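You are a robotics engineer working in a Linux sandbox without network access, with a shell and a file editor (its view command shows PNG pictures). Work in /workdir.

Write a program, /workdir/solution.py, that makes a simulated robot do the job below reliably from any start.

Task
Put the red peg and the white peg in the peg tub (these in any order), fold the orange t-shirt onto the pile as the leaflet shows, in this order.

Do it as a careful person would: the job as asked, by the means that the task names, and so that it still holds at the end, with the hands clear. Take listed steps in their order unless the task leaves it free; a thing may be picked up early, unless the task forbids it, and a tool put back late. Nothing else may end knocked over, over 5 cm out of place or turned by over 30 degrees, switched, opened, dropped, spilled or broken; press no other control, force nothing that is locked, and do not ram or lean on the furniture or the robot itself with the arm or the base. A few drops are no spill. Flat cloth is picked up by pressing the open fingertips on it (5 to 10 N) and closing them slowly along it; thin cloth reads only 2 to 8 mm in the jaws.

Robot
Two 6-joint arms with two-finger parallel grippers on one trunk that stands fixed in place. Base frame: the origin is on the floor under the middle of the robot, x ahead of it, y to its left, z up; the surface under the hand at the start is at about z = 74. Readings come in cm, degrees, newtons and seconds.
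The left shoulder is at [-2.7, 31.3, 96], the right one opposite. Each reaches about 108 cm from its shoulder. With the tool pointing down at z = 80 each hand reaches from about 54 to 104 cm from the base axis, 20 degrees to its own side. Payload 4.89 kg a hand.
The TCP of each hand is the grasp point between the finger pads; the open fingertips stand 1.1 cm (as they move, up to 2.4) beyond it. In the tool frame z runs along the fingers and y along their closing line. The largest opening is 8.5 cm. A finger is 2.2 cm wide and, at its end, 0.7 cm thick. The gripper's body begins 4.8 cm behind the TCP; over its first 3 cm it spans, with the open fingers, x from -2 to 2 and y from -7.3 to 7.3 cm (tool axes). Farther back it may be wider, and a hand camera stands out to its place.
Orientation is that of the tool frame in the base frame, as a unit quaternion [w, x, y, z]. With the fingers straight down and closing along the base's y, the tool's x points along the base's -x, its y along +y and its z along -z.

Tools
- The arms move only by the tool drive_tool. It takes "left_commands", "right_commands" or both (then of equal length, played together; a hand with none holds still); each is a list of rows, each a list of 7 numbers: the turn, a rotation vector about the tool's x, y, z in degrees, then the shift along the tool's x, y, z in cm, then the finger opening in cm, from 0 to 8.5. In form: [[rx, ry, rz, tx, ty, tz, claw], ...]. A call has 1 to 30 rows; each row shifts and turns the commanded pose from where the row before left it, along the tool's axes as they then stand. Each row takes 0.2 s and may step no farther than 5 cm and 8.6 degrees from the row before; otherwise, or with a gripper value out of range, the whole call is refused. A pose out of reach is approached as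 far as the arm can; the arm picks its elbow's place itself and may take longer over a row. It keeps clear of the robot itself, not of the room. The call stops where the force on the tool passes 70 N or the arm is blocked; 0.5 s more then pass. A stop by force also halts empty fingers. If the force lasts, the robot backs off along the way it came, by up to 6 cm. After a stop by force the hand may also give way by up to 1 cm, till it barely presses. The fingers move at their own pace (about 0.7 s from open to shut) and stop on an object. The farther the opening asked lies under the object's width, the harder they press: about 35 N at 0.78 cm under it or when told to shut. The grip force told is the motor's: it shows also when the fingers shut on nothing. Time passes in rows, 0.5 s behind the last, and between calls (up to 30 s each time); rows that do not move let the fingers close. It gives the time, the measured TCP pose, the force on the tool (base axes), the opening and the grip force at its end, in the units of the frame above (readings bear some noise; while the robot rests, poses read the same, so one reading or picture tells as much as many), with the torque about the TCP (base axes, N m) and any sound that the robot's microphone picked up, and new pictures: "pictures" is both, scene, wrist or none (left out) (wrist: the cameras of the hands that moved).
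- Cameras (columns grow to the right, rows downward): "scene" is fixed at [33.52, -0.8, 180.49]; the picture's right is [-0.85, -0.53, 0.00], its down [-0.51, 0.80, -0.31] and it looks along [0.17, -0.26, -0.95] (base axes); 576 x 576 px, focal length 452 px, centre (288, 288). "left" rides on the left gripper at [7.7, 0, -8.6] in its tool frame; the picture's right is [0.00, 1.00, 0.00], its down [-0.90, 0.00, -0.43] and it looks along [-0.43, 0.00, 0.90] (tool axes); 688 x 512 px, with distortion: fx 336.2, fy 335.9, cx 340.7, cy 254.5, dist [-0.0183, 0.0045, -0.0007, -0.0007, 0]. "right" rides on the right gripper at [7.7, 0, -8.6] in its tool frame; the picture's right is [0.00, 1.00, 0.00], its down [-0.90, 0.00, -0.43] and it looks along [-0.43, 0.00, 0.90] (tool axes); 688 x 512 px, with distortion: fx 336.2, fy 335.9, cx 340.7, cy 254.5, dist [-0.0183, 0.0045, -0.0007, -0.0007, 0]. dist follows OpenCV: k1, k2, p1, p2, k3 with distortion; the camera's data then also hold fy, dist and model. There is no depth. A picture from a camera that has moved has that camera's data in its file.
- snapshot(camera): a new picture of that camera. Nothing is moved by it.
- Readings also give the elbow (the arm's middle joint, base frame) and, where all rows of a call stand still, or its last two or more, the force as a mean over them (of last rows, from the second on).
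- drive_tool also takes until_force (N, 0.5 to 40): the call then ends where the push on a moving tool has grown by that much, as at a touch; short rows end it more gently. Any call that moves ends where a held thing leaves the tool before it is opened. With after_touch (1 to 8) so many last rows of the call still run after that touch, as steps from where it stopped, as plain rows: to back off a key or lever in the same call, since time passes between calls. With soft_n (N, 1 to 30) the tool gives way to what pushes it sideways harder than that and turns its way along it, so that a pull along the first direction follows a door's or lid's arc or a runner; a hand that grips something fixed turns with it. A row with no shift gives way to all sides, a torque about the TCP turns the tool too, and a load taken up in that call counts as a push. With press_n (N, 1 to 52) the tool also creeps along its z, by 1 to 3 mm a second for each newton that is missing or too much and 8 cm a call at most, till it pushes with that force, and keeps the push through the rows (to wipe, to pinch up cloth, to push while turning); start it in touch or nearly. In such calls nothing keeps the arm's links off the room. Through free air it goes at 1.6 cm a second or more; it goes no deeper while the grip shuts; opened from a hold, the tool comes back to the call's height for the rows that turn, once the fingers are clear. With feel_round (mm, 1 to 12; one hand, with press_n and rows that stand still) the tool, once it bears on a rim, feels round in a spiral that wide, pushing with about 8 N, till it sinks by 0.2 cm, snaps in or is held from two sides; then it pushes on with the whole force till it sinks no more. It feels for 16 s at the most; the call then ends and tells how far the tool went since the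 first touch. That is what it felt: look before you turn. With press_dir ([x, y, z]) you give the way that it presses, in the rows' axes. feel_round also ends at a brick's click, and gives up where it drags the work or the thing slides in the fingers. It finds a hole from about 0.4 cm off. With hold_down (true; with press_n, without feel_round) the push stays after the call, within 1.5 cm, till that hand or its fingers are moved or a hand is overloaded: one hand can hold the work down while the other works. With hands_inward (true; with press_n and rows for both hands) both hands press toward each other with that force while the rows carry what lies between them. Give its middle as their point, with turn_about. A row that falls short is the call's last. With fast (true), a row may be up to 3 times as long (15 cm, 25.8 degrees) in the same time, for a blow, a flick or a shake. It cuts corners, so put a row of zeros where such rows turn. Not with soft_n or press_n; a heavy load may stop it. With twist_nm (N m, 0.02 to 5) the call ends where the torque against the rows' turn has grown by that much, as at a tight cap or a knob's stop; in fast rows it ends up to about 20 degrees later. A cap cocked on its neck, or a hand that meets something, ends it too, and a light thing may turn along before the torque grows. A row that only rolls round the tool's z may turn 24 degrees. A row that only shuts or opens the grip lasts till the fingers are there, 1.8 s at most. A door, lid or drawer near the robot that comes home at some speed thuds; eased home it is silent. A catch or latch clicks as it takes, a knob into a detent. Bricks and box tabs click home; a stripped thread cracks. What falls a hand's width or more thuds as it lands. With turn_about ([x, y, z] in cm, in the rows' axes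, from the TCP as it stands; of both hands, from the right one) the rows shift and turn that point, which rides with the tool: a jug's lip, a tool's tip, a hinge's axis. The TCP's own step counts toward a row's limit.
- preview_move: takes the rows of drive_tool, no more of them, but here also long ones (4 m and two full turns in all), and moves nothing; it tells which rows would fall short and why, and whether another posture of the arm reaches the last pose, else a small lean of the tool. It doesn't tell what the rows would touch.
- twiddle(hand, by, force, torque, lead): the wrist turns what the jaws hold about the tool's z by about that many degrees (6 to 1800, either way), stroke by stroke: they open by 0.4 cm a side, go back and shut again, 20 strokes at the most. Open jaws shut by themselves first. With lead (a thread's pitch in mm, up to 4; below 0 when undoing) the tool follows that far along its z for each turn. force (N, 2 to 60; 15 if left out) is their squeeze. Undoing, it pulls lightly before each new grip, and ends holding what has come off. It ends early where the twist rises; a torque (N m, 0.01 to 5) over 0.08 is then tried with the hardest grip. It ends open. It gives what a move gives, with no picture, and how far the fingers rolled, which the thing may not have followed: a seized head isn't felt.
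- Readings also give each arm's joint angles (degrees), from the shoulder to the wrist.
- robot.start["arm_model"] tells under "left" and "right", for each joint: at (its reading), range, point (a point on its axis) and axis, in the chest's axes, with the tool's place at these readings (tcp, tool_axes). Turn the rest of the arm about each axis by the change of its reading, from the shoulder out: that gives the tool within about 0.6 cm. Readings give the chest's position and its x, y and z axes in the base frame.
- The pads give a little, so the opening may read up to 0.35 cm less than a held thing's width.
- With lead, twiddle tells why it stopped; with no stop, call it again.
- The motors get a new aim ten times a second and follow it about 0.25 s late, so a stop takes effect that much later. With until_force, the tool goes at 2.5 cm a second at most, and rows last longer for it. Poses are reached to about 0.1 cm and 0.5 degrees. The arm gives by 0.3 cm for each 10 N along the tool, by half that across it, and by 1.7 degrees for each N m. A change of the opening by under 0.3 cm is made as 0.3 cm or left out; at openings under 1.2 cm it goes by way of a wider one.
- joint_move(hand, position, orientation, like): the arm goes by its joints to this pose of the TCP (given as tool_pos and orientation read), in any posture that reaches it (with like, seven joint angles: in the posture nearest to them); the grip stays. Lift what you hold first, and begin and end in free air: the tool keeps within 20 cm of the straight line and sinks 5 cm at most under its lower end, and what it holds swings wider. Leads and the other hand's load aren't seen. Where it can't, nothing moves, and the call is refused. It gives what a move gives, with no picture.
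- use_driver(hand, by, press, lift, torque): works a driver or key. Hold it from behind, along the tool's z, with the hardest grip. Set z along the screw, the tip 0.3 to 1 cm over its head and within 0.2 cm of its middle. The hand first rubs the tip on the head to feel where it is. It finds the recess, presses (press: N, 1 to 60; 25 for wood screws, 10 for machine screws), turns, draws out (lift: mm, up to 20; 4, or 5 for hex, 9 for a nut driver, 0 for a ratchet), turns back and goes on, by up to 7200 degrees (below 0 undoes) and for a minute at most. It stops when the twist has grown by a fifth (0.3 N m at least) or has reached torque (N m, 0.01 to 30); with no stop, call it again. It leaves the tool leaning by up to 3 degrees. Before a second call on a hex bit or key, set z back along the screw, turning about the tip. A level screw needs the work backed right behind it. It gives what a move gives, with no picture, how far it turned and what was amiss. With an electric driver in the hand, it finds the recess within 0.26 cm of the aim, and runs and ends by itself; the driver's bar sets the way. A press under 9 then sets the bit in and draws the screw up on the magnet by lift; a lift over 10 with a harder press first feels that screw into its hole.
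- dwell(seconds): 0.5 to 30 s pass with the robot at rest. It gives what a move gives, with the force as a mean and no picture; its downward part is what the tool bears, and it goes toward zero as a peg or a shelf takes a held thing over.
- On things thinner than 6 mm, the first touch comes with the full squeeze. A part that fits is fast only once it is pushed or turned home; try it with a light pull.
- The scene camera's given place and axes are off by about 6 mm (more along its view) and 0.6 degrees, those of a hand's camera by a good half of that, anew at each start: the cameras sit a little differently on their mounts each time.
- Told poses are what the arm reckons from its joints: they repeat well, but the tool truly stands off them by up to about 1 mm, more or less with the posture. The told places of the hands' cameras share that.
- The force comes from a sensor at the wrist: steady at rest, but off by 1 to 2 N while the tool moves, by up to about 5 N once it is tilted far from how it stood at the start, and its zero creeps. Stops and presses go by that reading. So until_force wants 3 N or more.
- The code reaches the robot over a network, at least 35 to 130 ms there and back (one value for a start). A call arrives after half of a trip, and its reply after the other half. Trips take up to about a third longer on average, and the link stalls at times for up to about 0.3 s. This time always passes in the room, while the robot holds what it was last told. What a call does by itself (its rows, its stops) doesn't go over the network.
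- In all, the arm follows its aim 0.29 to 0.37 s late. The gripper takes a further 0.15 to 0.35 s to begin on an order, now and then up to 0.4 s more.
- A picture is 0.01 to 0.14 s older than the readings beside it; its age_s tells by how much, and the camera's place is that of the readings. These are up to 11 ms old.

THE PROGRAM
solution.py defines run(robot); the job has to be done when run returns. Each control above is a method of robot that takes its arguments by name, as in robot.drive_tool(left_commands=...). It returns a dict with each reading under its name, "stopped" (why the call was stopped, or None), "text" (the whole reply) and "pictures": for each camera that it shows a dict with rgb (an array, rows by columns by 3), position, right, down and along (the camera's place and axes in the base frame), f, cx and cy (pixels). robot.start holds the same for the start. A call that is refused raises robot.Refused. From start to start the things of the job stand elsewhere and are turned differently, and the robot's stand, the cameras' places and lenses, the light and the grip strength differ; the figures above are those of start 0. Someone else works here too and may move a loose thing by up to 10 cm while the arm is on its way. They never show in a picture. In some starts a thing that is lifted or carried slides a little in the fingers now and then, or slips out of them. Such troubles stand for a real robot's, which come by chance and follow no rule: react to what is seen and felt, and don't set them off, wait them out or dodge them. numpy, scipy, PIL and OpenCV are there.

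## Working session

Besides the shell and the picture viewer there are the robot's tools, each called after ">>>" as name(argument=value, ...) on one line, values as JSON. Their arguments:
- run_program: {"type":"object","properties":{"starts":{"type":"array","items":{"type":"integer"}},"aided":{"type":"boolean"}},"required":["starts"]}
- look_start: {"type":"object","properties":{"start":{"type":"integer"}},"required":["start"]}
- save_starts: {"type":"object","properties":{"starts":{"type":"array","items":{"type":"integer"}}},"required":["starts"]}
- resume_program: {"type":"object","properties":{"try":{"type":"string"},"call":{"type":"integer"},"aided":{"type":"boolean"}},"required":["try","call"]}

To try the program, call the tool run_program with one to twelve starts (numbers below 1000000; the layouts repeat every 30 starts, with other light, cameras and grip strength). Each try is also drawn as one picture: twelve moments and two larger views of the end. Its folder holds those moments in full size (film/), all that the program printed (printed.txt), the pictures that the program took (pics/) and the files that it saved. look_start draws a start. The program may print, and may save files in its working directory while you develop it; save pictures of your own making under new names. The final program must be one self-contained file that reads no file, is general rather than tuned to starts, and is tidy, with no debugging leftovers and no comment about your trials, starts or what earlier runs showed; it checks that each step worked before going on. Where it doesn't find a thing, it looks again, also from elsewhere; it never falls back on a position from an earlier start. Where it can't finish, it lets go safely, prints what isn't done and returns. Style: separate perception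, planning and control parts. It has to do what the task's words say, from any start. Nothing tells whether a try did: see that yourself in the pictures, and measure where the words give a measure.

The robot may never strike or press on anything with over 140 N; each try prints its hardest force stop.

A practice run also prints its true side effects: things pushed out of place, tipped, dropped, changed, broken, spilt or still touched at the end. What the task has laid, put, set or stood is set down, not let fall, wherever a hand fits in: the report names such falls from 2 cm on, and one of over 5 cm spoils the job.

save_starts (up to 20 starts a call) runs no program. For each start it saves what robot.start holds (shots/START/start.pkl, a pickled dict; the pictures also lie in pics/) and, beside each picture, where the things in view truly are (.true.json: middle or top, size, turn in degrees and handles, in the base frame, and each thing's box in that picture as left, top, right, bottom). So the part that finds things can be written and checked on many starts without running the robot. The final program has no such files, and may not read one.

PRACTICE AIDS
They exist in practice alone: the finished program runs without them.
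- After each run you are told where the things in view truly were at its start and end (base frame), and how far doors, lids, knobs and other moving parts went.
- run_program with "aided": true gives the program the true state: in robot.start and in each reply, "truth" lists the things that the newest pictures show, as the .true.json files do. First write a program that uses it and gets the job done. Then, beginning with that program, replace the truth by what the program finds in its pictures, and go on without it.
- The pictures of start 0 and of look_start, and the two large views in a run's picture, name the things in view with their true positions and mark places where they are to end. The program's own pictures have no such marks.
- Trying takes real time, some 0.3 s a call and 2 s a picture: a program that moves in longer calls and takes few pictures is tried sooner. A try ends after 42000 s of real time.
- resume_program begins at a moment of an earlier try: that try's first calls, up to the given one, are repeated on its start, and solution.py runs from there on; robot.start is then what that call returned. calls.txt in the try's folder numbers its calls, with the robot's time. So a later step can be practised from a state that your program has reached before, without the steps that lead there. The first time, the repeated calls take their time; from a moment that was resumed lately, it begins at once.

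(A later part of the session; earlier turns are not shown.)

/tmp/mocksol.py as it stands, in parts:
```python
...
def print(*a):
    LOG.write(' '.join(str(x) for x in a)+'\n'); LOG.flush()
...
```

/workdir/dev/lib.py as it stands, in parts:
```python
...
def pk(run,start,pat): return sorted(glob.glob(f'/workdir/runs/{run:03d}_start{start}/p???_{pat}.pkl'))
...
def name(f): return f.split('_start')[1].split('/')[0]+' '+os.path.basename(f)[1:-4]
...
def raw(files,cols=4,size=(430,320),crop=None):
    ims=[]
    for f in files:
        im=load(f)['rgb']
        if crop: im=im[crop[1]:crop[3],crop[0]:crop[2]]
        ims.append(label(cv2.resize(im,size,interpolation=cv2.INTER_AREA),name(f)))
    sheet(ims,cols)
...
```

```bash
cd /workdir; cat src/20_perception.py dev/lib.py
```

```text
# ---------------------------------------------------------------- perception: maps and masks

PIXEL = 0.2
FINGER_ROW = 298
# Ranges of hue, and the least saturation and brightness.
COLOURS = {'orange': (10, 36, 0.40, 0.12), 'yellow': (39, 66, 0.42, 0.2), 'blue': (204, 232, 0.33, 0.08),
           'red': (-22, 9, 0.42, 0.15)}


def disc(radius):
    size = 2 * int(round(radius / PIXEL)) + 1
    return cv2.getStructuringElement(cv2.MORPH_ELLIPSE, (size, size))


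def morph(mask, how, radius):
    return cv2.morphologyEx(mask.astype(np.uint8), how, disc(radius)) > 0


def filled(mask):
    outlines = cv2.findContours(mask.astype(np.uint8), cv2.RETR_EXTERNAL, cv2.CHAIN_APPROX_NONE)[0]
    return cv2.drawContours(np.zeros(mask.shape, np.uint8), outlines, -1, 1, -1) > 0


def area(mask):
    return np.count_nonzero(mask) * PIXEL ** 2


def hull(points):
    return cv2.convexHull(np.float32(points))[:, 0].astype(float)


class TopView:
    """A picture redrawn as a map of the level plane at some height over the table."""

    def __init__(self, picture, centre, half, height):
        steps = np.arange(half, -half, -PIXEL)
        self.grid = np.stack(np.meshgrid(centre[0] + steps, centre[1] + steps, indexing='ij'), -1)
        rays = np.dstack([self.grid, np.full(self.grid.shape[:2], height)]) - picture['position']
        depth = np.maximum(rays @ picture['along'], 1e-3)
        x, y = rays @ picture['right'] / depth, rays @ picture['down'] / depth
        k1, k2, p1, p2, k3 = picture.get('dist', (0,) * 5)
        r2 = np.minimum(x * x + y * y, 4)
        gain = 1 + r2 * (k1 + r2 * (k2 + r2 * k3))
        column = picture['cx'] + picture['f'] * (x * gain + 2 * p1 * x * y + p2 * (r2 + 2 * x * x))
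        row = picture['cy'] + picture.get('fy', picture['f']) * (y * gain + p1 * (r2 + 2 * y * y) + 2 * p2 * x * y)
        rows, columns = picture['rgb'].shape[:2]
        self.seen = ((r2 < 4) & (column >= 0) & (column <= columns - 1) & (row >= 0)
                     & (row <= (FINGER_ROW if picture['on_hand'] else rows - 1)))
        rgb = cv2.remap(picture['rgb'], np.float32(column), np.float32(row), cv2.INTER_LINEAR,
                        borderMode=cv2.BORDER_REPLICATE)
        self.rgb = cv2.GaussianBlur(np.float32(rgb) / 255, (0, 0), 0.7)
        self.hue, self.saturation, self.brightness = cv2.split(cv2.cvtColor(self.rgb, cv2.COLOR_RGB2HSV))

    def colour(self, name):
        low, high, saturation, brightness = COLOURS[name]
        return (self.seen & ((self.hue - low) % 360 < high - low)
                & (self.saturation > saturation) & (self.brightness > brightness))

    def white_marks(self):
        """From 0 to 1: how much paler each point is than what lies round it."""
        pale = np.uint8(255 * self.rgb.min(-1))
        ground = cv2.medianBlur(pale, len(disc(3.2)))
        return np.clip((np.float32(pale) - ground) / (0.2 * np.percentile(pale[self.seen], 98) + 1), 0, 1)

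    def patch(self, colour, least):
        """The mask of the largest patch of a colour with its holes filled; None if it is under least square cm."""
        mask = filled(morph(morph(self.colour(colour), cv2.MORPH_CLOSE, 0.4), cv2.MORPH_OPEN, 0.4))
        count, labels, stats, _ = cv2.connectedComponentsWithStats(mask.astype(np.uint8))
        if count > 1:
            mask = labels == 1 + stats[1:, cv2.CC_STAT_AREA].argmax()
        return mask if area(mask) >= least else None

    def whole(self, mask):
        """Whether a thing lies all within what the picture shows."""
        unseen = ~self.seen
        unseen[[0, -1]] = unseen[:, [0, -1]] = True
        return not (morph(mask, cv2.MORPH_DILATE, 0.4) & unseen).any()

    def match(self, evidence, outline, angles, reach):
        """The frame, within reach of the map's middle, in which an outline best holds the evidence
        and has none round about it; and how well it does so, from 0 to 1."""
        size = int((np.linalg.norm(outline, axis=1).max() + 1.2) / PIXEL)
        seen = np.float32(self.seen)
        evidence = np.float32(evidence) * seen
        allowed = np.linalg.norm(self.grid - self.grid.mean((0, 1)), axis=-1) < reach
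        best = (None, -1.0)
        for angle in angles:
            corners = (size - Frame(0, angle).outer(outline) / PIXEL)[:, ::-1]
            inside = cv2.fillPoly(np.zeros((2 * size + 1,) * 2, np.uint8), [np.int32(corners * 16)], 1, shift=4)
            round_about = morph(inside, cv2.MORPH_DILATE, 1.0) & ~morph(inside, cv2.MORPH_DILATE, 0.2)
            means = []
            for zone in np.float32([inside, round_about]):
                total, shown = (cv2.filter2D(image, -1, zone / zone.sum(), borderType=cv2.BORDER_CONSTANT)[allowed]
                                for image in (evidence, seen))
                means.append(total / np.maximum(shown, max(0.1, 0.6 * shown.max())))
            score = means[0] - means[1]
            if score.max() > best[1]:
                best = (Frame(self.grid[allowed][score.argmax()], float(angle)), float(score.max()))
        return best


# ---------------------------------------------------------------- perception: the things

PILE_HEIGHT, TUB_HEIGHT, TUB_FLOOR, PEG_HEIGHT = 4.2, 5.0, 0.4, 1.6
PEG_OUTLINE = np.array([(4.2, 0.3), (3.2, 0.65), (0, 0.75), (-4.2, 1.0), (-4.2, 0.65), (-0.8, 0.2), (-0.8, -0.2),
                        (-4.2, -0.65), (-4.2, -1.0), (0, -0.75), (3.2, -0.65), (4.2, -0.3)])


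def find_layout(picture):
    """From the scene camera: the middles of the pile and of the heap, and a frame on the table's edge."""
    view = TopView(picture, (50, -10), 75, 3.0)
    masks = [view.patch(colour, 120) for colour in ('blue', 'orange')]
    if any(mask is None for mask in masks):
        return None
    pile, heap = (view.grid[mask].mean(0) for mask in masks)
    frame = table_frame(picture, pile, round(heading(heap - pile)) - 90, 25)
    return frame and (pile, heap, frame)


def table_frame(picture, pile, angle, spread):
    """A frame on the table's near edge, in front of the pile: the sharpest straight step from floor to top."""
    view = TopView(picture, Frame(pile, angle).outer([0, 15]), 48, 0.0)
    red, green, blue = cv2.split(view.rgb)
    greenness = (green - (red + blue) / 2) / (red + green + blue + 0.05)
    bare = view.seen & (np.abs(Frame(pile, angle).local(view.grid) - [15, 20]) < [16, 12]).all(-1)
    if not bare.any():
        return None
    likeness = 1 + np.clip((greenness - np.median(greenness[bare])) / 0.025, -1, 0)
    likeness[~view.seen] = np.nan
    inward = np.arange(-28, -8, PIXEL)
    band = np.stack(np.meshgrid(inward, np.arange(-18, 50, 0.5), indexing='ij'), -1)
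    best = (0.35, None)
    for trial in angle + np.arange(-spread, spread + 0.1, 0.5):
        cells = np.float32(view.grid[0, 0] - Frame(pile, trial).outer(band)) / PIXEL
        strip = cv2.remap(likeness, cells[..., 1], cells[..., 0], cv2.INTER_NEAREST, borderValue=np.nan)
        steps = convolve1d(strip, np.repeat([1, -1], 5) / 5, axis=0, mode='constant', cval=np.nan)
        score = np.nansum(steps, 1) / np.maximum(np.isfinite(steps).sum(1), 50)
        if score.max() > best[0]:
            best = (score.max(), Frame(Frame(pile, trial).outer([inward[score.argmax()] + PIXEL / 2, 10]), trial))
    return best[1]


def upright_box(points, angle, height):
    """The box round some points whose sides follow their outline, headed within 45 degrees of angle."""
    outline = hull(points)
    edges = np.roll(outline, -1, 0) - outline
    lengths, headings = np.linalg.norm(edges, axis=1), np.array([heading(edge) for edge in edges])
    angle += wrap(cv2.minAreaRect(np.float32(points))[2] - angle, 90)
    for _ in range(3):
        off = wrap(headings - angle, 90)
        angle += np.average(off, weights=lengths * (np.abs(off) < 8) + 1e-6)
    low, high = np.percentile(Frame(0, angle).local(points), [0.1, 99.9], axis=0)
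    return Box(Frame(Frame(0, angle).outer((low + high) / 2), angle), (high - low) / 2 + PIXEL / 2, height)


def find_box(picture, near, colour, least, height):
    view = TopView(picture, near, 28, height)
    mask = view.patch(colour, least)
    return upright_box(view.grid[mask], 0.0, height) if mask is not None and view.whole(mask) else None


def find_pile(picture, near):
    """The pile's box, with its rounded edges, which lie in shade."""
    pile = find_box(picture, near, 'blue', 150, PILE_HEIGHT)
    return pile and replace(pile, half=pile.half + [0.8, 0.55])


def find_tub(picture, near):
    """The tub's box, headed along its length."""
    tub = find_box(picture, near, 'yellow', 80, TUB_HEIGHT)
    if tub and tub.half[1] > tub.half[0]:
        return Box(Frame(tub.frame.origin, tub.frame.angle + 90), tub.half[::-1], tub.height)
    return tub


def tub_shift(picture, tub):
    """How far the tub stands from where it was, by a picture that shows a part of it."""
    view = TopView(picture, tub.frame.origin, 22, tub.height)
    mask = view.patch('yellow', 25)
    if mask is None:
        return None
    frame, score = view.match(mask, tub.frame.local(tub.corners), tub.frame.angle + np.arange(-45, 46, 5), 12)
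    return frame.origin - tub.frame.origin if score > 0.6 else None


def find_peg(picture, colour, near, reach, floor, angles=range(0, 360, 8)):
    """The frame of a peg that lies on a level floor, within reach of a point."""
    view = TopView(picture, near, reach + 6, floor + 0.8 * PEG_HEIGHT)
    if not view.seen.any():
        return None
    evidence = view.colour('red') if colour == 'red' else view.white_marks() * (view.saturation < 0.4)
    frame, _ = view.match(evidence, PEG_OUTLINE, angles, reach)
    frame, score = view.match(evidence, PEG_OUTLINE, frame.angle + np.arange(-6, 7, 2), reach)
    return frame if score > 0.45 else None


def peg_in_tub(picture, colour, tub):
    view = TopView(picture, tub.frame.origin, 10, TUB_FLOOR + PEG_HEIGHT)
    white = view.seen & (view.saturation < 0.38) & (view.brightness > 0.25)
    inside = (np.abs(tub.frame.local(view.grid)) < tub.half - 0.8).all(-1)
    return area((view.colour('red') if colour == 'red' else white) & inside) > 3.5


# ---------------------------------------------------------------- perception: the shirt

def find_shirt(picture, near, height):
    """The points that the shirt covers, if it is all in view."""
    view = TopView(picture, near, 38, height)
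    mask = view.patch('orange', 150)
    return view.grid[mask] if mask is not None and view.whole(mask) else None


def shows_print(picture, near, height):
    view = TopView(picture, near, 38, height)
    mask = view.patch('orange', 150)
    return mask is not None and area(morph(mask & ~view.colour('orange'), cv2.MORPH_OPEN, 0.6)) > 15


def common(points, others):
    return points[np.isin(points @ [1, 1j], others @ [1, 1j])]


def extreme(points, direction):
    """The middle of the few points that lie farthest in a direction."""
    along = points @ unit(direction)
    return points[along > along.max() - 0.25].mean(0)


def extents(points, axis, stations):
    """The least and the greatest other coordinate of the points at each station along an axis."""
    rows = [points[np.abs(points[:, axis] - station) < 0.3, 1 - axis] for station in stations]
    return np.array([(row.min(), row.max()) if len(row) else (np.nan, np.nan) for row in rows]).T


def straight_line(x, y):
    """The slope and offset of the line that most of the points follow."""
    x, y = x[np.isfinite(y)], y[np.isfinite(y)]
    if len(x) < 8:
        raise Trouble('the shirt has no straight side')
    line = np.polyfit(x, y, 1)
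    for scale in (1.0, 0.5, 0.3, 0.3):
        line = np.polyfit(x, y, 1, w=1 / (1 + ((y - np.polyval(line, x)) / scale) ** 2))
    return line


def sleeve_ends(points):
    """The two ends of a heap's longest diameter, the left one first."""
    outline = hull(points)
    gaps = cdist(outline, outline)
    return sorted(outline[list(np.unravel_index(gaps.argmax(), gaps.shape))], key=lambda p: -p[1])


class Outline:
    """The shirt seen from above, in a frame that runs from the middle of its near end along its middle line.
    Its sides are straight for so far from that end. With a guide, only one side is: the one that lies
    so far to the left of the middle line."""

    def __init__(self, points, angle, straight, guide=None):
        self.frame = Frame(points.mean(0), angle)
        for _ in range(4):
            local = self.frame.local(points)
            near = np.percentile(local[:, 0], 2) - 0.5
            stations = np.arange(near + 3, min(near + straight, local[:, 0].max() - 4), 0.5)
            right, left = extents(local, 0, stations)
            middle = (left + right) / 2 if guide is None else (left if guide > 0 else right) - guide
            slope, offset = straight_line(stations, middle)
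            self.frame = Frame(self.frame.outer([near, offset + slope * near]),
                               self.frame.angle + np.degrees(np.arctan(slope)))
        self.width = float(np.nanmedian(left - right))
        near_end = extents(self.frame.local(points), 1, np.arange(-7, 7.1, 0.5))[0]
        self.frame.origin = self.frame.outer([np.nanmedian(near_end), 0])
        self.points = self.frame.local(points)
        self.length = float(self.points[:, 0].max())

    def corner(self, side):
        """A corner of the near end: where its line meets that of the side."""
        edge = extents(self.points, 0, np.arange(1.5, 4.6, 0.5))[int(side > 0)]
        edge = np.nanmedian(edge)
        return np.array([np.nanmedian(extents(self.points, 1, edge - side * np.arange(1, 3.1, 0.5))[0]), edge])

    def lies_open(self):
        """Whether the body is spread with both shoulders out, whatever the sleeves do."""
        shoulders = extents(self.points, 1, np.array([-0.3, -0.2, 0.2, 0.3]) * self.width)[1]
        sides = extents(self.points, 0, np.arange(2, 0.6 * self.width))
        return bool(self.length > 1.27 * self.width and shoulders.min() > 1.2 * self.width
                    and np.abs(np.abs(sides) - self.width / 2).max() < 1.3)
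import sys,pickle,glob,os,numpy as np,cv2
sys.path.insert(0,'/workdir/dev')
src=''.join(open(f).read() for f in sorted(glob.glob('/workdir/src/[1-3]*.py')))
exec(compile(src,'src','exec'))
def load(f): return pickle.load(open(f,'rb'))
def pk(run,start,pat): return sorted(glob.glob(f'/workdir/runs/{run:03d}_start{start}/p???_{pat}.pkl'))
def top(f,centre=None,half=30,h=.4,px=8,truth=True):
    "ortho picture, a up, b left"
    p=load(f); T=p.get('truth',{}).get('orange t-shirt')
    if centre is None: centre=(23,25)
    global PIXEL; old=PIXEL; PIXEL=1/px
    v=TopView(dict(p,on_hand=False),centre,half,h); PIXEL=old
    im=np.uint8(np.clip(v.rgb*v.seen[...,None],0,1)*255).copy()
    P=lambda q:(int((centre[1]+half-q[1])*px),int((centre[0]+half-q[0])*px))
    for k in range(-100,150,10):
        x,y=P((k,k)); cv2.line(im,(x,0),(x,5),(255,255,255)); cv2.line(im,(0,y),(5,y),(255,255,255))
        cv2.putText(im,str(k),(6,y+4),0,.3,(255,255,255)); cv2.putText(im,str(k),(x-6,14),0,.3,(255,255,255))
    if T and truth:
        for c,col in zip(T['own_corners']+[T['neck']],[(255,0,255),(0,0,255),(0,160,0),(0,255,255),(255,255,255)]): cv2.circle(im,P(c),2,col,-1)
    return im
def label(im,t):
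    im=im.copy(); cv2.putText(im,t,(3,im.shape[0]-5),0,.45,(0,0,0),3); cv2.putText(im,t,(3,im.shape[0]-5),0,.45,(255,255,0),1); return im
def sheet(ims,cols,out='/tmp/s.png',size=None):
    if size: ims=[cv2.resize(i,size,interpolation=cv2.INTER_AREA) for i in ims]
    H,W=max(i.shape[0] for i in ims),max(i.shape[1] for i in ims); rows=-(-len(ims)//cols); S=np.zeros((rows*H,cols*W,3),np.uint8)
    for k,i in enumerate(ims): S[k//cols*H:k//cols*H+i.shape[0],k%cols*W:k%cols*W+i.shape[1]]=i
    cv2.imwrite(out,S[...,::-1])
def name(f): return f.split('_start')[1].split('/')[0]+' '+os.path.basename(f)[1:-4]
def starts(run): return sorted(int(d.split('start')[1]) for d in glob.glob(f'/workdir/runs/{run:03d}_start*'))
def stage(run,pat,cols=4,S=None,**k): sheet([label(top(f,**k),name(f)) for s in S or starts(run) for f in pk(run,s,pat)],cols)
def raw(files,cols=4,size=(430,320),crop=None):
    ims=[]
    for f in files:
        im=load(f)['rgb']
        if crop: im=im[crop[1]:crop[3],crop[0]:crop[2]]
        ims.append(label(cv2.resize(im,size,interpolation=cv2.INTER_AREA),name(f)))
    sheet(ims,cols)
def story(run,S,pats=('s1_*','s2_*','s3_*','s4_*','spin_*','s5_*'),px=3,cols=None,half=33,centre=(21,15),out='/tmp/s.png'):
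    "one row per start: every overview picture in which the shirt has changed"
    rows=[]
    for s in S:
        fs=sorted(f for p in pats for f in pk(run,s,p)); row=[]; last=None
        for f in fs:
            p=load(f); T=p['truth'].get('orange t-shirt')
            if T is None: continue
            key=np.round(np.array(T['own_corners']),0)
            if last is not None and np.abs(key-last).max()<1.5: row.pop()
            last=key; row.append(label(top(f,centre=centre,half=half,px=px,h=.5 if T['centre'][2]<3 else 5),name(f).replace('_left','').replace('_right','')))
        rows.append(row)
    n=cols or max(map(len,rows)); ims=[]
    for r in rows: ims+=r+[np.zeros_like(rows[0][0])]*(-len(r)%n)
    sheet(ims,n,out)
```

```bash
cd /workdir; cat > /tmp/a.py <<'E'
from lib import *
print([name(f) for f in pk(10,17,'s4*')+pk(10,17,'spin*')+pk(10,17,'s5*')])
fs=sorted(pk(10,17,'s4*')+pk(10,17,'spin*')+pk(10,17,'s5*'))
raw(fs,6,size=(320,238))
E
dev/py /tmp/a.py; grep -n "truth s[45]\|truth spin\|plan s\|plan spin" runs/010_start17/log.txt | tail -40 | cut -c1-330
```

```text
['17 053_s4_left', '17 054_s4_left', '17 055_s4x0_left', '17 056_s4x0_right', '17 057_s4x1_left', '17 058_s4x1_right', '17 059_s4x2_left', '17 060_s4x2_right', '17 061_s4_left', '17 062_s4_right', '17 063_spinx0_left', '17 064_spinx0_right', '17 065_spinx1_left', '17 066_spinx1_right', '17 067_spinx2_left', '17 068_spinx2_right', '17 069_s5_left', '17 070_s5x0_left', '17 071_s5x0_right', '17 072_s5x1_left', '17 073_s5x1_right', '17 074_s5hang_scene', '17 075_s5hang_left', '17 076_s5hang_right', '17 077_s5x2_left', '17 078_s5x2_right', '17 079_s5_right']
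52:   plan s1 2.5 cost 2.6 pen 0 {'l': [14.4, 40.5, 187.5], 'r': [17.8, 21.6, 187.5]} 1.1s
79:   plan s2 2.5 cost 12.4 pen 0 {'l': [12.5, 40.0, 177.3], 'r': [11.2, 13.1, 177.3]} 3.5s
110:   plan s3 2.5 cost 7.7 pen 0 {'l': [2.9, 12.1, 267.7], 'r': [31.8, 7.1, 267.7]} 0.8s
141:   plan s3 2.5 cost 48.0 pen 40 {'l': [3.5, 41.2, 87.7]} 22.1s
160:   plan s3 2.5 cost 1.5 pen 0 {'l': [33.9, 43.8, 88.8]} 0.4s
179:   plan s3 2.5 cost 2.0 pen 0 {'l': [17.2, 36.9, 87.8]} 0.3s
200:   truth s4 {'centre': [22.7, 27.3, 0.7], 'corners': [[42.2, 34.7, 0.9], [1.1, 37.4, 0.9], [-0.4, 18.8, 0.5], [40.9, 17.2, 0.6]], 'top_z': 77.5, 'own_corners': [[0.9, 23.6, 1.1], [1.8, 32.5, 1.8], [32.7, 31.9, 1.5], [31.9, 23.4, 1.5]], 'lies_open': 0.55, 'neck': [42.0, 27.1, 0.2]}
203:   truth s4 {'centre': [22.7, 27.3, 0.7], 'corners': [[42.2, 34.7, 0.9], [1.1, 37.4, 0.9], [-0.4, 18.8, 0.5], [40.9, 17.2, 0.6]], 'top_z': 77.5, 'own_corners': [[0.9, 23.6, 1.1], [1.8, 32.5, 1.8], [32.7, 31.9, 1.5], [31.9, 23.4, 1.5]], 'lies_open': 0.55, 'neck': [42.0, 27.1, 0.2]}
207:   plan s4 2.5 cost 18.3 pen 0 {'l': [1.9, 36.2, 133.3], 'r': [1.0, 19.5, 223.3]} 9.3s
211:   truth s4x0 {'centre': [22.7, 27.3, 0.7], 'corners': [[42.2, 34.7, 0.9], [0.2, 36.5, 0.7], [-0.4, 18.8, 0.4], [40.9, 17.2, 0.6]], 'top_z': 77.5, 'own_corners': [[0.9, 23.7, 1.1], [1.8, 32.5, 1.8], [32.7, 31.9, 1.5], [31.9, 23.4, 1.5]], 'lies_open': 0.55, 'neck': [42.0, 27.1, 0.2]}
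213:   truth s4x0 {'centre': [22.7, 27.3, 0.7], 'corners': [[42.2, 34.7, 0.9], [0.2, 36.5, 0.7], [-0.4, 18.8, 0.4], [40.9, 17.2, 0.6]], 'top_z': 77.5, 'own_corners': [[0.9, 23.7, 1.1], [1.8, 32.5, 1.8], [32.7, 31.9, 1.5], [31.9, 23.4, 1.5]], 'lies_open': 0.55, 'neck': [42.0, 27.1, 0.2]}
216:   truth s4x1 {'centre': [22.1, 27.3, 0.7], 'corners': [[41.8, 34.7, 1.0], [2.8, 37.7, 0.3], [-0.2, 19.0, 0.3], [40.6, 17.3, 0.6]], 'top_z': 77.5, 'own_corners': [[-0.1, 23.6, 1.4], [0.9, 33.1, 2.0], [32.3, 31.8, 1.5], [31.5, 23.4, 1.5]], 'lies_open': 0.56, 'neck': [41.7, 27.1, 0.2]}
218:   truth s4x1 {'centre': [22.1, 27.3, 0.7], 'corners': [[41.8, 34.7, 1.0], [2.8, 37.7, 0.3], [-0.2, 19.0, 0.3], [40.6, 17.3, 0.6]], 'top_z': 77.5, 'own_corners': [[-0.1, 23.6, 1.4], [0.9, 33.1, 2.0], [32.3, 31.8, 1.5], [31.5, 23.4, 1.5]], 'lies_open': 0.56, 'neck': [41.7, 27.1, 0.2]}
221:   truth s4x2 {'centre': [32.3, 27.1, 1.3], 'corners': [[41.6, 17.5, 0.3], [42.1, 34.8, 0.4], [23.9, 37.6, 1.4], [23.2, 17.5, 2.1]], 'top_z': 78.3, 'own_corners': [[39.0, 23.0, 3.7], [39.8, 31.8, 3.8], [33.2, 31.8, 1.4], [33.1, 24.2, 1.4]], 'lies_open': 0.27, 'neck': [42.4, 27.3, 0.2]}
223:   truth s4x2 {'centre': [32.3, 27.1, 1.3], 'corners': [[41.6, 17.5, 0.3], [42.1, 34.8, 0.4], [23.9, 37.6, 1.4], [23.2, 17.5, 2.1]], 'top_z': 78.3, 'own_corners': [[39.0, 23.0, 3.7], [39.8, 31.8, 3.8], [33.2, 31.8, 1.4], [33.1, 24.2, 1.4]], 'lies_open': 0.27, 'neck': [42.4, 27.3, 0.2]}
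228:   truth s4 {'centre': [32.4, 27.2, 1.2], 'corners': [[43.9, 19.2, 1.0], [43.6, 36.3, 1.5], [23.6, 37.5, 2.4], [23.0, 17.5, 1.9]], 'top_z': 77.6, 'own_corners': [[43.9, 23.4, 0.4], [43.9, 32.7, 0.5], [33.1, 31.8, 1.3], [33.0, 24.2, 1.4]], 'lies_open': 0.28, 'neck': [42.4, 27.3, 0.2]}
234:   truth s4 {'centre': [32.4, 27.2, 1.2], 'corners': [[43.9, 19.2, 1.0], [43.6, 36.3, 1.5], [23.6, 37.5, 2.4], [23.0, 17.5, 1.9]], 'top_z': 77.6, 'own_corners': [[43.9, 23.4, 0.4], [43.9, 32.7, 0.5], [33.1, 31.8, 1.3], [33.0, 24.2, 1.4]], 'lies_open': 0.28, 'neck': [42.4, 27.3, 0.2]}
236:   plan spin 2.5 cost 8.5 pen 2.0 {'l': [24.0, 35.7, 179.8], 'r': [23.6, 18.7, 179.8]} 1.9s
240:   truth spinx0 {'centre': [32.4, 27.1, 1.1], 'corners': [[43.9, 19.1, 1.0], [43.6, 36.3, 1.5], [23.6, 37.6, 1.2], [23.0, 17.4, 1.5]], 'top_z': 77.5, 'own_corners': [[43.9, 23.4, 0.4], [43.9, 32.7, 0.5], [33.0, 31.8, 1.3], [33.0, 24.2, 1.4]], 'lies_open': 0.29, 'neck': [42.4, 27.3, 0.2]}
242:   truth spinx0 {'centre': [32.4, 27.1, 1.1], 'corners': [[43.9, 19.1, 1.0], [43.6, 36.3, 1.5], [23.6, 37.6, 1.2], [23.0, 17.4, 1.5]], 'top_z': 77.5, 'own_corners': [[43.9, 23.4, 0.4], [43.9, 32.7, 0.5], [33.0, 31.8, 1.3], [33.0, 24.2, 1.4]], 'lies_open': 0.29, 'neck': [42.4, 27.3, 0.2]}
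245:   truth spinx1 {'centre': [31.5, 27.2, 1.1], 'corners': [[42.7, 18.7, 0.9], [42.3, 36.8, 2.0], [24.2, 38.0, 1.4], [23.2, 17.3, 0.0]], 'top_z': 77.2, 'own_corners': [[43.0, 23.1, 0.5], [42.7, 33.3, 0.5], [31.9, 31.8, 1.2], [32.1, 24.4, 1.2]], 'lies_open': 0.27, 'neck': [41.7, 27.4, 0.2]}
247:   truth spinx1 {'centre': [31.5, 27.2, 1.1], 'corners': [[42.7, 18.6, 0.9], [42.3, 36.8, 2.0], [24.2, 38.0, 1.4], [23.2, 17.3, 0.0]], 'top_z': 77.2, 'own_corners': [[43.0, 23.1, 0.5], [42.7, 33.3, 0.5], [31.9, 31.8, 1.2], [32.1, 24.4, 1.2]], 'lies_open': 0.27, 'neck': [41.7, 27.4, 0.2]}
251:   truth spinx2 {'centre': [16.6, 18.5, 1.3], 'corners': [[27.3, 10.7, 2.5], [28.0, 30.3, 1.0], [4.3, 28.7, 0.6], [6.6, 10.2, 1.4]], 'top_z': 78.1, 'own_corners': [[25.0, 30.3, 0.2], [6.5, 28.3, 0.2], [10.8, 20.2, 1.4], [20.1, 19.7, 1.1]], 'lies_open': 0.31, 'neck': [16.1, 28.0, 0.6]}
253:   truth spinx2 {'centre': [16.6, 18.5, 1.3], 'corners': [[27.3, 10.7, 2.5], [28.0, 30.3, 1.0], [4.3, 28.7, 0.6], [6.6, 10.2, 1.4]], 'top_z': 78.1, 'own_corners': [[25.0, 30.3, 0.2], [6.5, 28.3, 0.2], [10.8, 20.2, 1.4], [20.1, 19.7, 1.1]], 'lies_open': 0.31, 'neck': [16.1, 28.0, 0.6]}
258:   truth s5 {'centre': [16.6, 18.5, 1.2], 'corners': [[27.1, 9.5, 1.7], [28.1, 30.5, 0.9], [4.3, 28.7, 0.5], [7.0, 8.8, 2.4]], 'top_z': 77.8, 'own_corners': [[25.0, 30.5, 0.2], [6.5, 28.3, 0.2], [10.9, 20.3, 1.5], [20.1, 19.8, 1.2]], 'lies_open': 0.33, 'neck': [16.1, 28.1, 0.4]}
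262:   plan s5 2.5 cost 7.8 pen 0 {'l': [26.1, 9.8, 273.1], 'r': [8.9, 8.9, 273.1]} 10.3s
266:   truth s5x0 {'centre': [16.6, 18.5, 1.2], 'corners': [[27.2, 9.5, 1.4], [28.1, 30.5, 0.9], [4.3, 28.7, 0.5], [6.8, 8.7, 1.8]], 'top_z': 77.2, 'own_corners': [[25.0, 30.5, 0.2], [6.5, 28.3, 0.2], [10.8, 20.2, 1.4], [20.1, 19.8, 1.2]], 'lies_open': 0.33, 'neck': [16.1, 28.1, 0.5]}
268:   truth s5x0 {'centre': [16.6, 18.5, 1.2], 'corners': [[27.2, 9.5, 1.4], [28.1, 30.5, 0.9], [4.3, 28.7, 0.5], [6.8, 8.7, 1.8]], 'top_z': 77.2, 'own_corners': [[25.0, 30.5, 0.2], [6.5, 28.3, 0.2], [10.8, 20.2, 1.4], [20.1, 19.8, 1.2]], 'lies_open': 0.33, 'neck': [16.1, 28.1, 0.4]}
271:   truth s5x1 {'centre': [16.7, 17.7, 1.1], 'corners': [[27.3, 9.8, 0.8], [28.3, 29.0, 1.0], [4.2, 27.8, 0.6], [6.8, 8.7, 0.2]], 'top_z': 77.3, 'own_corners': [[25.4, 29.1, 0.2], [6.4, 27.6, 0.2], [10.8, 19.5, 1.3], [20.2, 19.1, 1.2]], 'lies_open': 0.32, 'neck': [16.2, 27.2, 0.8]}
273:   truth s5x1 {'centre': [16.7, 17.7, 1.1], 'corners': [[27.3, 9.8, 0.8], [28.3, 29.0, 1.0], [4.2, 27.8, 0.6], [6.8, 8.7, 0.2]], 'top_z': 77.3, 'own_corners': [[25.4, 29.1, 0.2], [6.4, 27.6, 0.2], [10.8, 19.5, 1.3], [20.2, 19.1, 1.2]], 'lies_open': 0.32, 'neck': [16.2, 27.2, 0.8]}
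276:   truth s5hang {'centre': [24.4, 1.5, 19.0], 'corners': [[25.7, 11.9, 11.4], [21.0, 12.6, 8.9], [20.6, -11.0, 9.4], [26.0, -8.6, 25.4]], 'top_z': 103.6, 'own_corners': [[23.7, 10.8, 7.9], [22.5, -10.6, 8.8], [23.9, -3.4, 16.0], [23.5, 5.1, 16.4]], 'lies_open': 0.1, 'neck': [26.1, 1.3, 8.1]}
278:   truth s5hang {'centre': [24.3, 1.5, 19.0], 'corners': [[25.5, 11.9, 11.4], [20.8, 12.6, 8.9], [20.2, -11.1, 9.5], [25.9, -8.6, 25.3]], 'top_z': 103.6, 'own_corners': [[23.5, 10.8, 7.9], [22.1, -10.6, 8.9], [23.7, -3.4, 16.1], [23.4, 5.0, 16.4]], 'lies_open': 0.1, 'neck': [25.9, 1.3, 8.1]}
280:   truth s5hang {'centre': [24.2, 1.5, 19.0], 'corners': [[26.0, -8.6, 25.3], [25.5, 11.7, 13.7], [20.4, 12.6, 8.9], [20.3, -11.0, 9.5]], 'top_z': 103.6, 'own_corners': [[23.2, 10.7, 7.9], [22.3, -10.5, 8.9], [23.6, -3.4, 16.1], [23.4, 5.0, 16.4]], 'lies_open': 0.1, 'neck': [26.0, 1.3, 8.1]}
283:   truth s5x2 {'centre': [14.6, -10.6, 5.1], 'corners': [[22.8, -23.1, 0.7], [25.2, 0.4, 4.4], [5.6, -0.2, 6.7], [6.6, -21.4, 6.0]], 'top_z': 81.9, 'own_corners': [[25.1, -1.6, 4.7], [22.8, -22.1, 0.2], [17.1, -15.9, 5.3], [16.8, -7.1, 5.5]], 'lies_open': 0.32, 'neck': [25.6, -11.0, 4.3]}
285:   truth s5x2 {'centre': [14.6, -10.6, 5.1], 'corners': [[22.8, -23.1, 0.7], [25.2, 0.4, 4.4], [5.6, -0.2, 6.7], [6.6, -21.4, 6.0]], 'top_z': 81.9, 'own_corners': [[25.1, -1.6, 4.7], [22.8, -22.1, 0.2], [17.1, -15.9, 5.3], [16.8, -7.1, 5.5]], 'lies_open': 0.32, 'neck': [25.6, -11.0, 4.3]}
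290:   truth s5 {'centre': [14.6, -10.6, 5.1], 'corners': [[23.4, -22.6, 1.5], [25.2, 0.4, 4.3], [5.2, -0.7, 5.2], [5.8, -20.9, 6.6]], 'top_z': 81.5, 'own_corners': [[25.1, -1.6, 4.7], [22.8, -22.1, 0.2], [17.2, -15.9, 5.3], [16.9, -7.1, 5.5]], 'lies_open': 0.33, 'neck': [25.7, -11.1, 4.2]}
```

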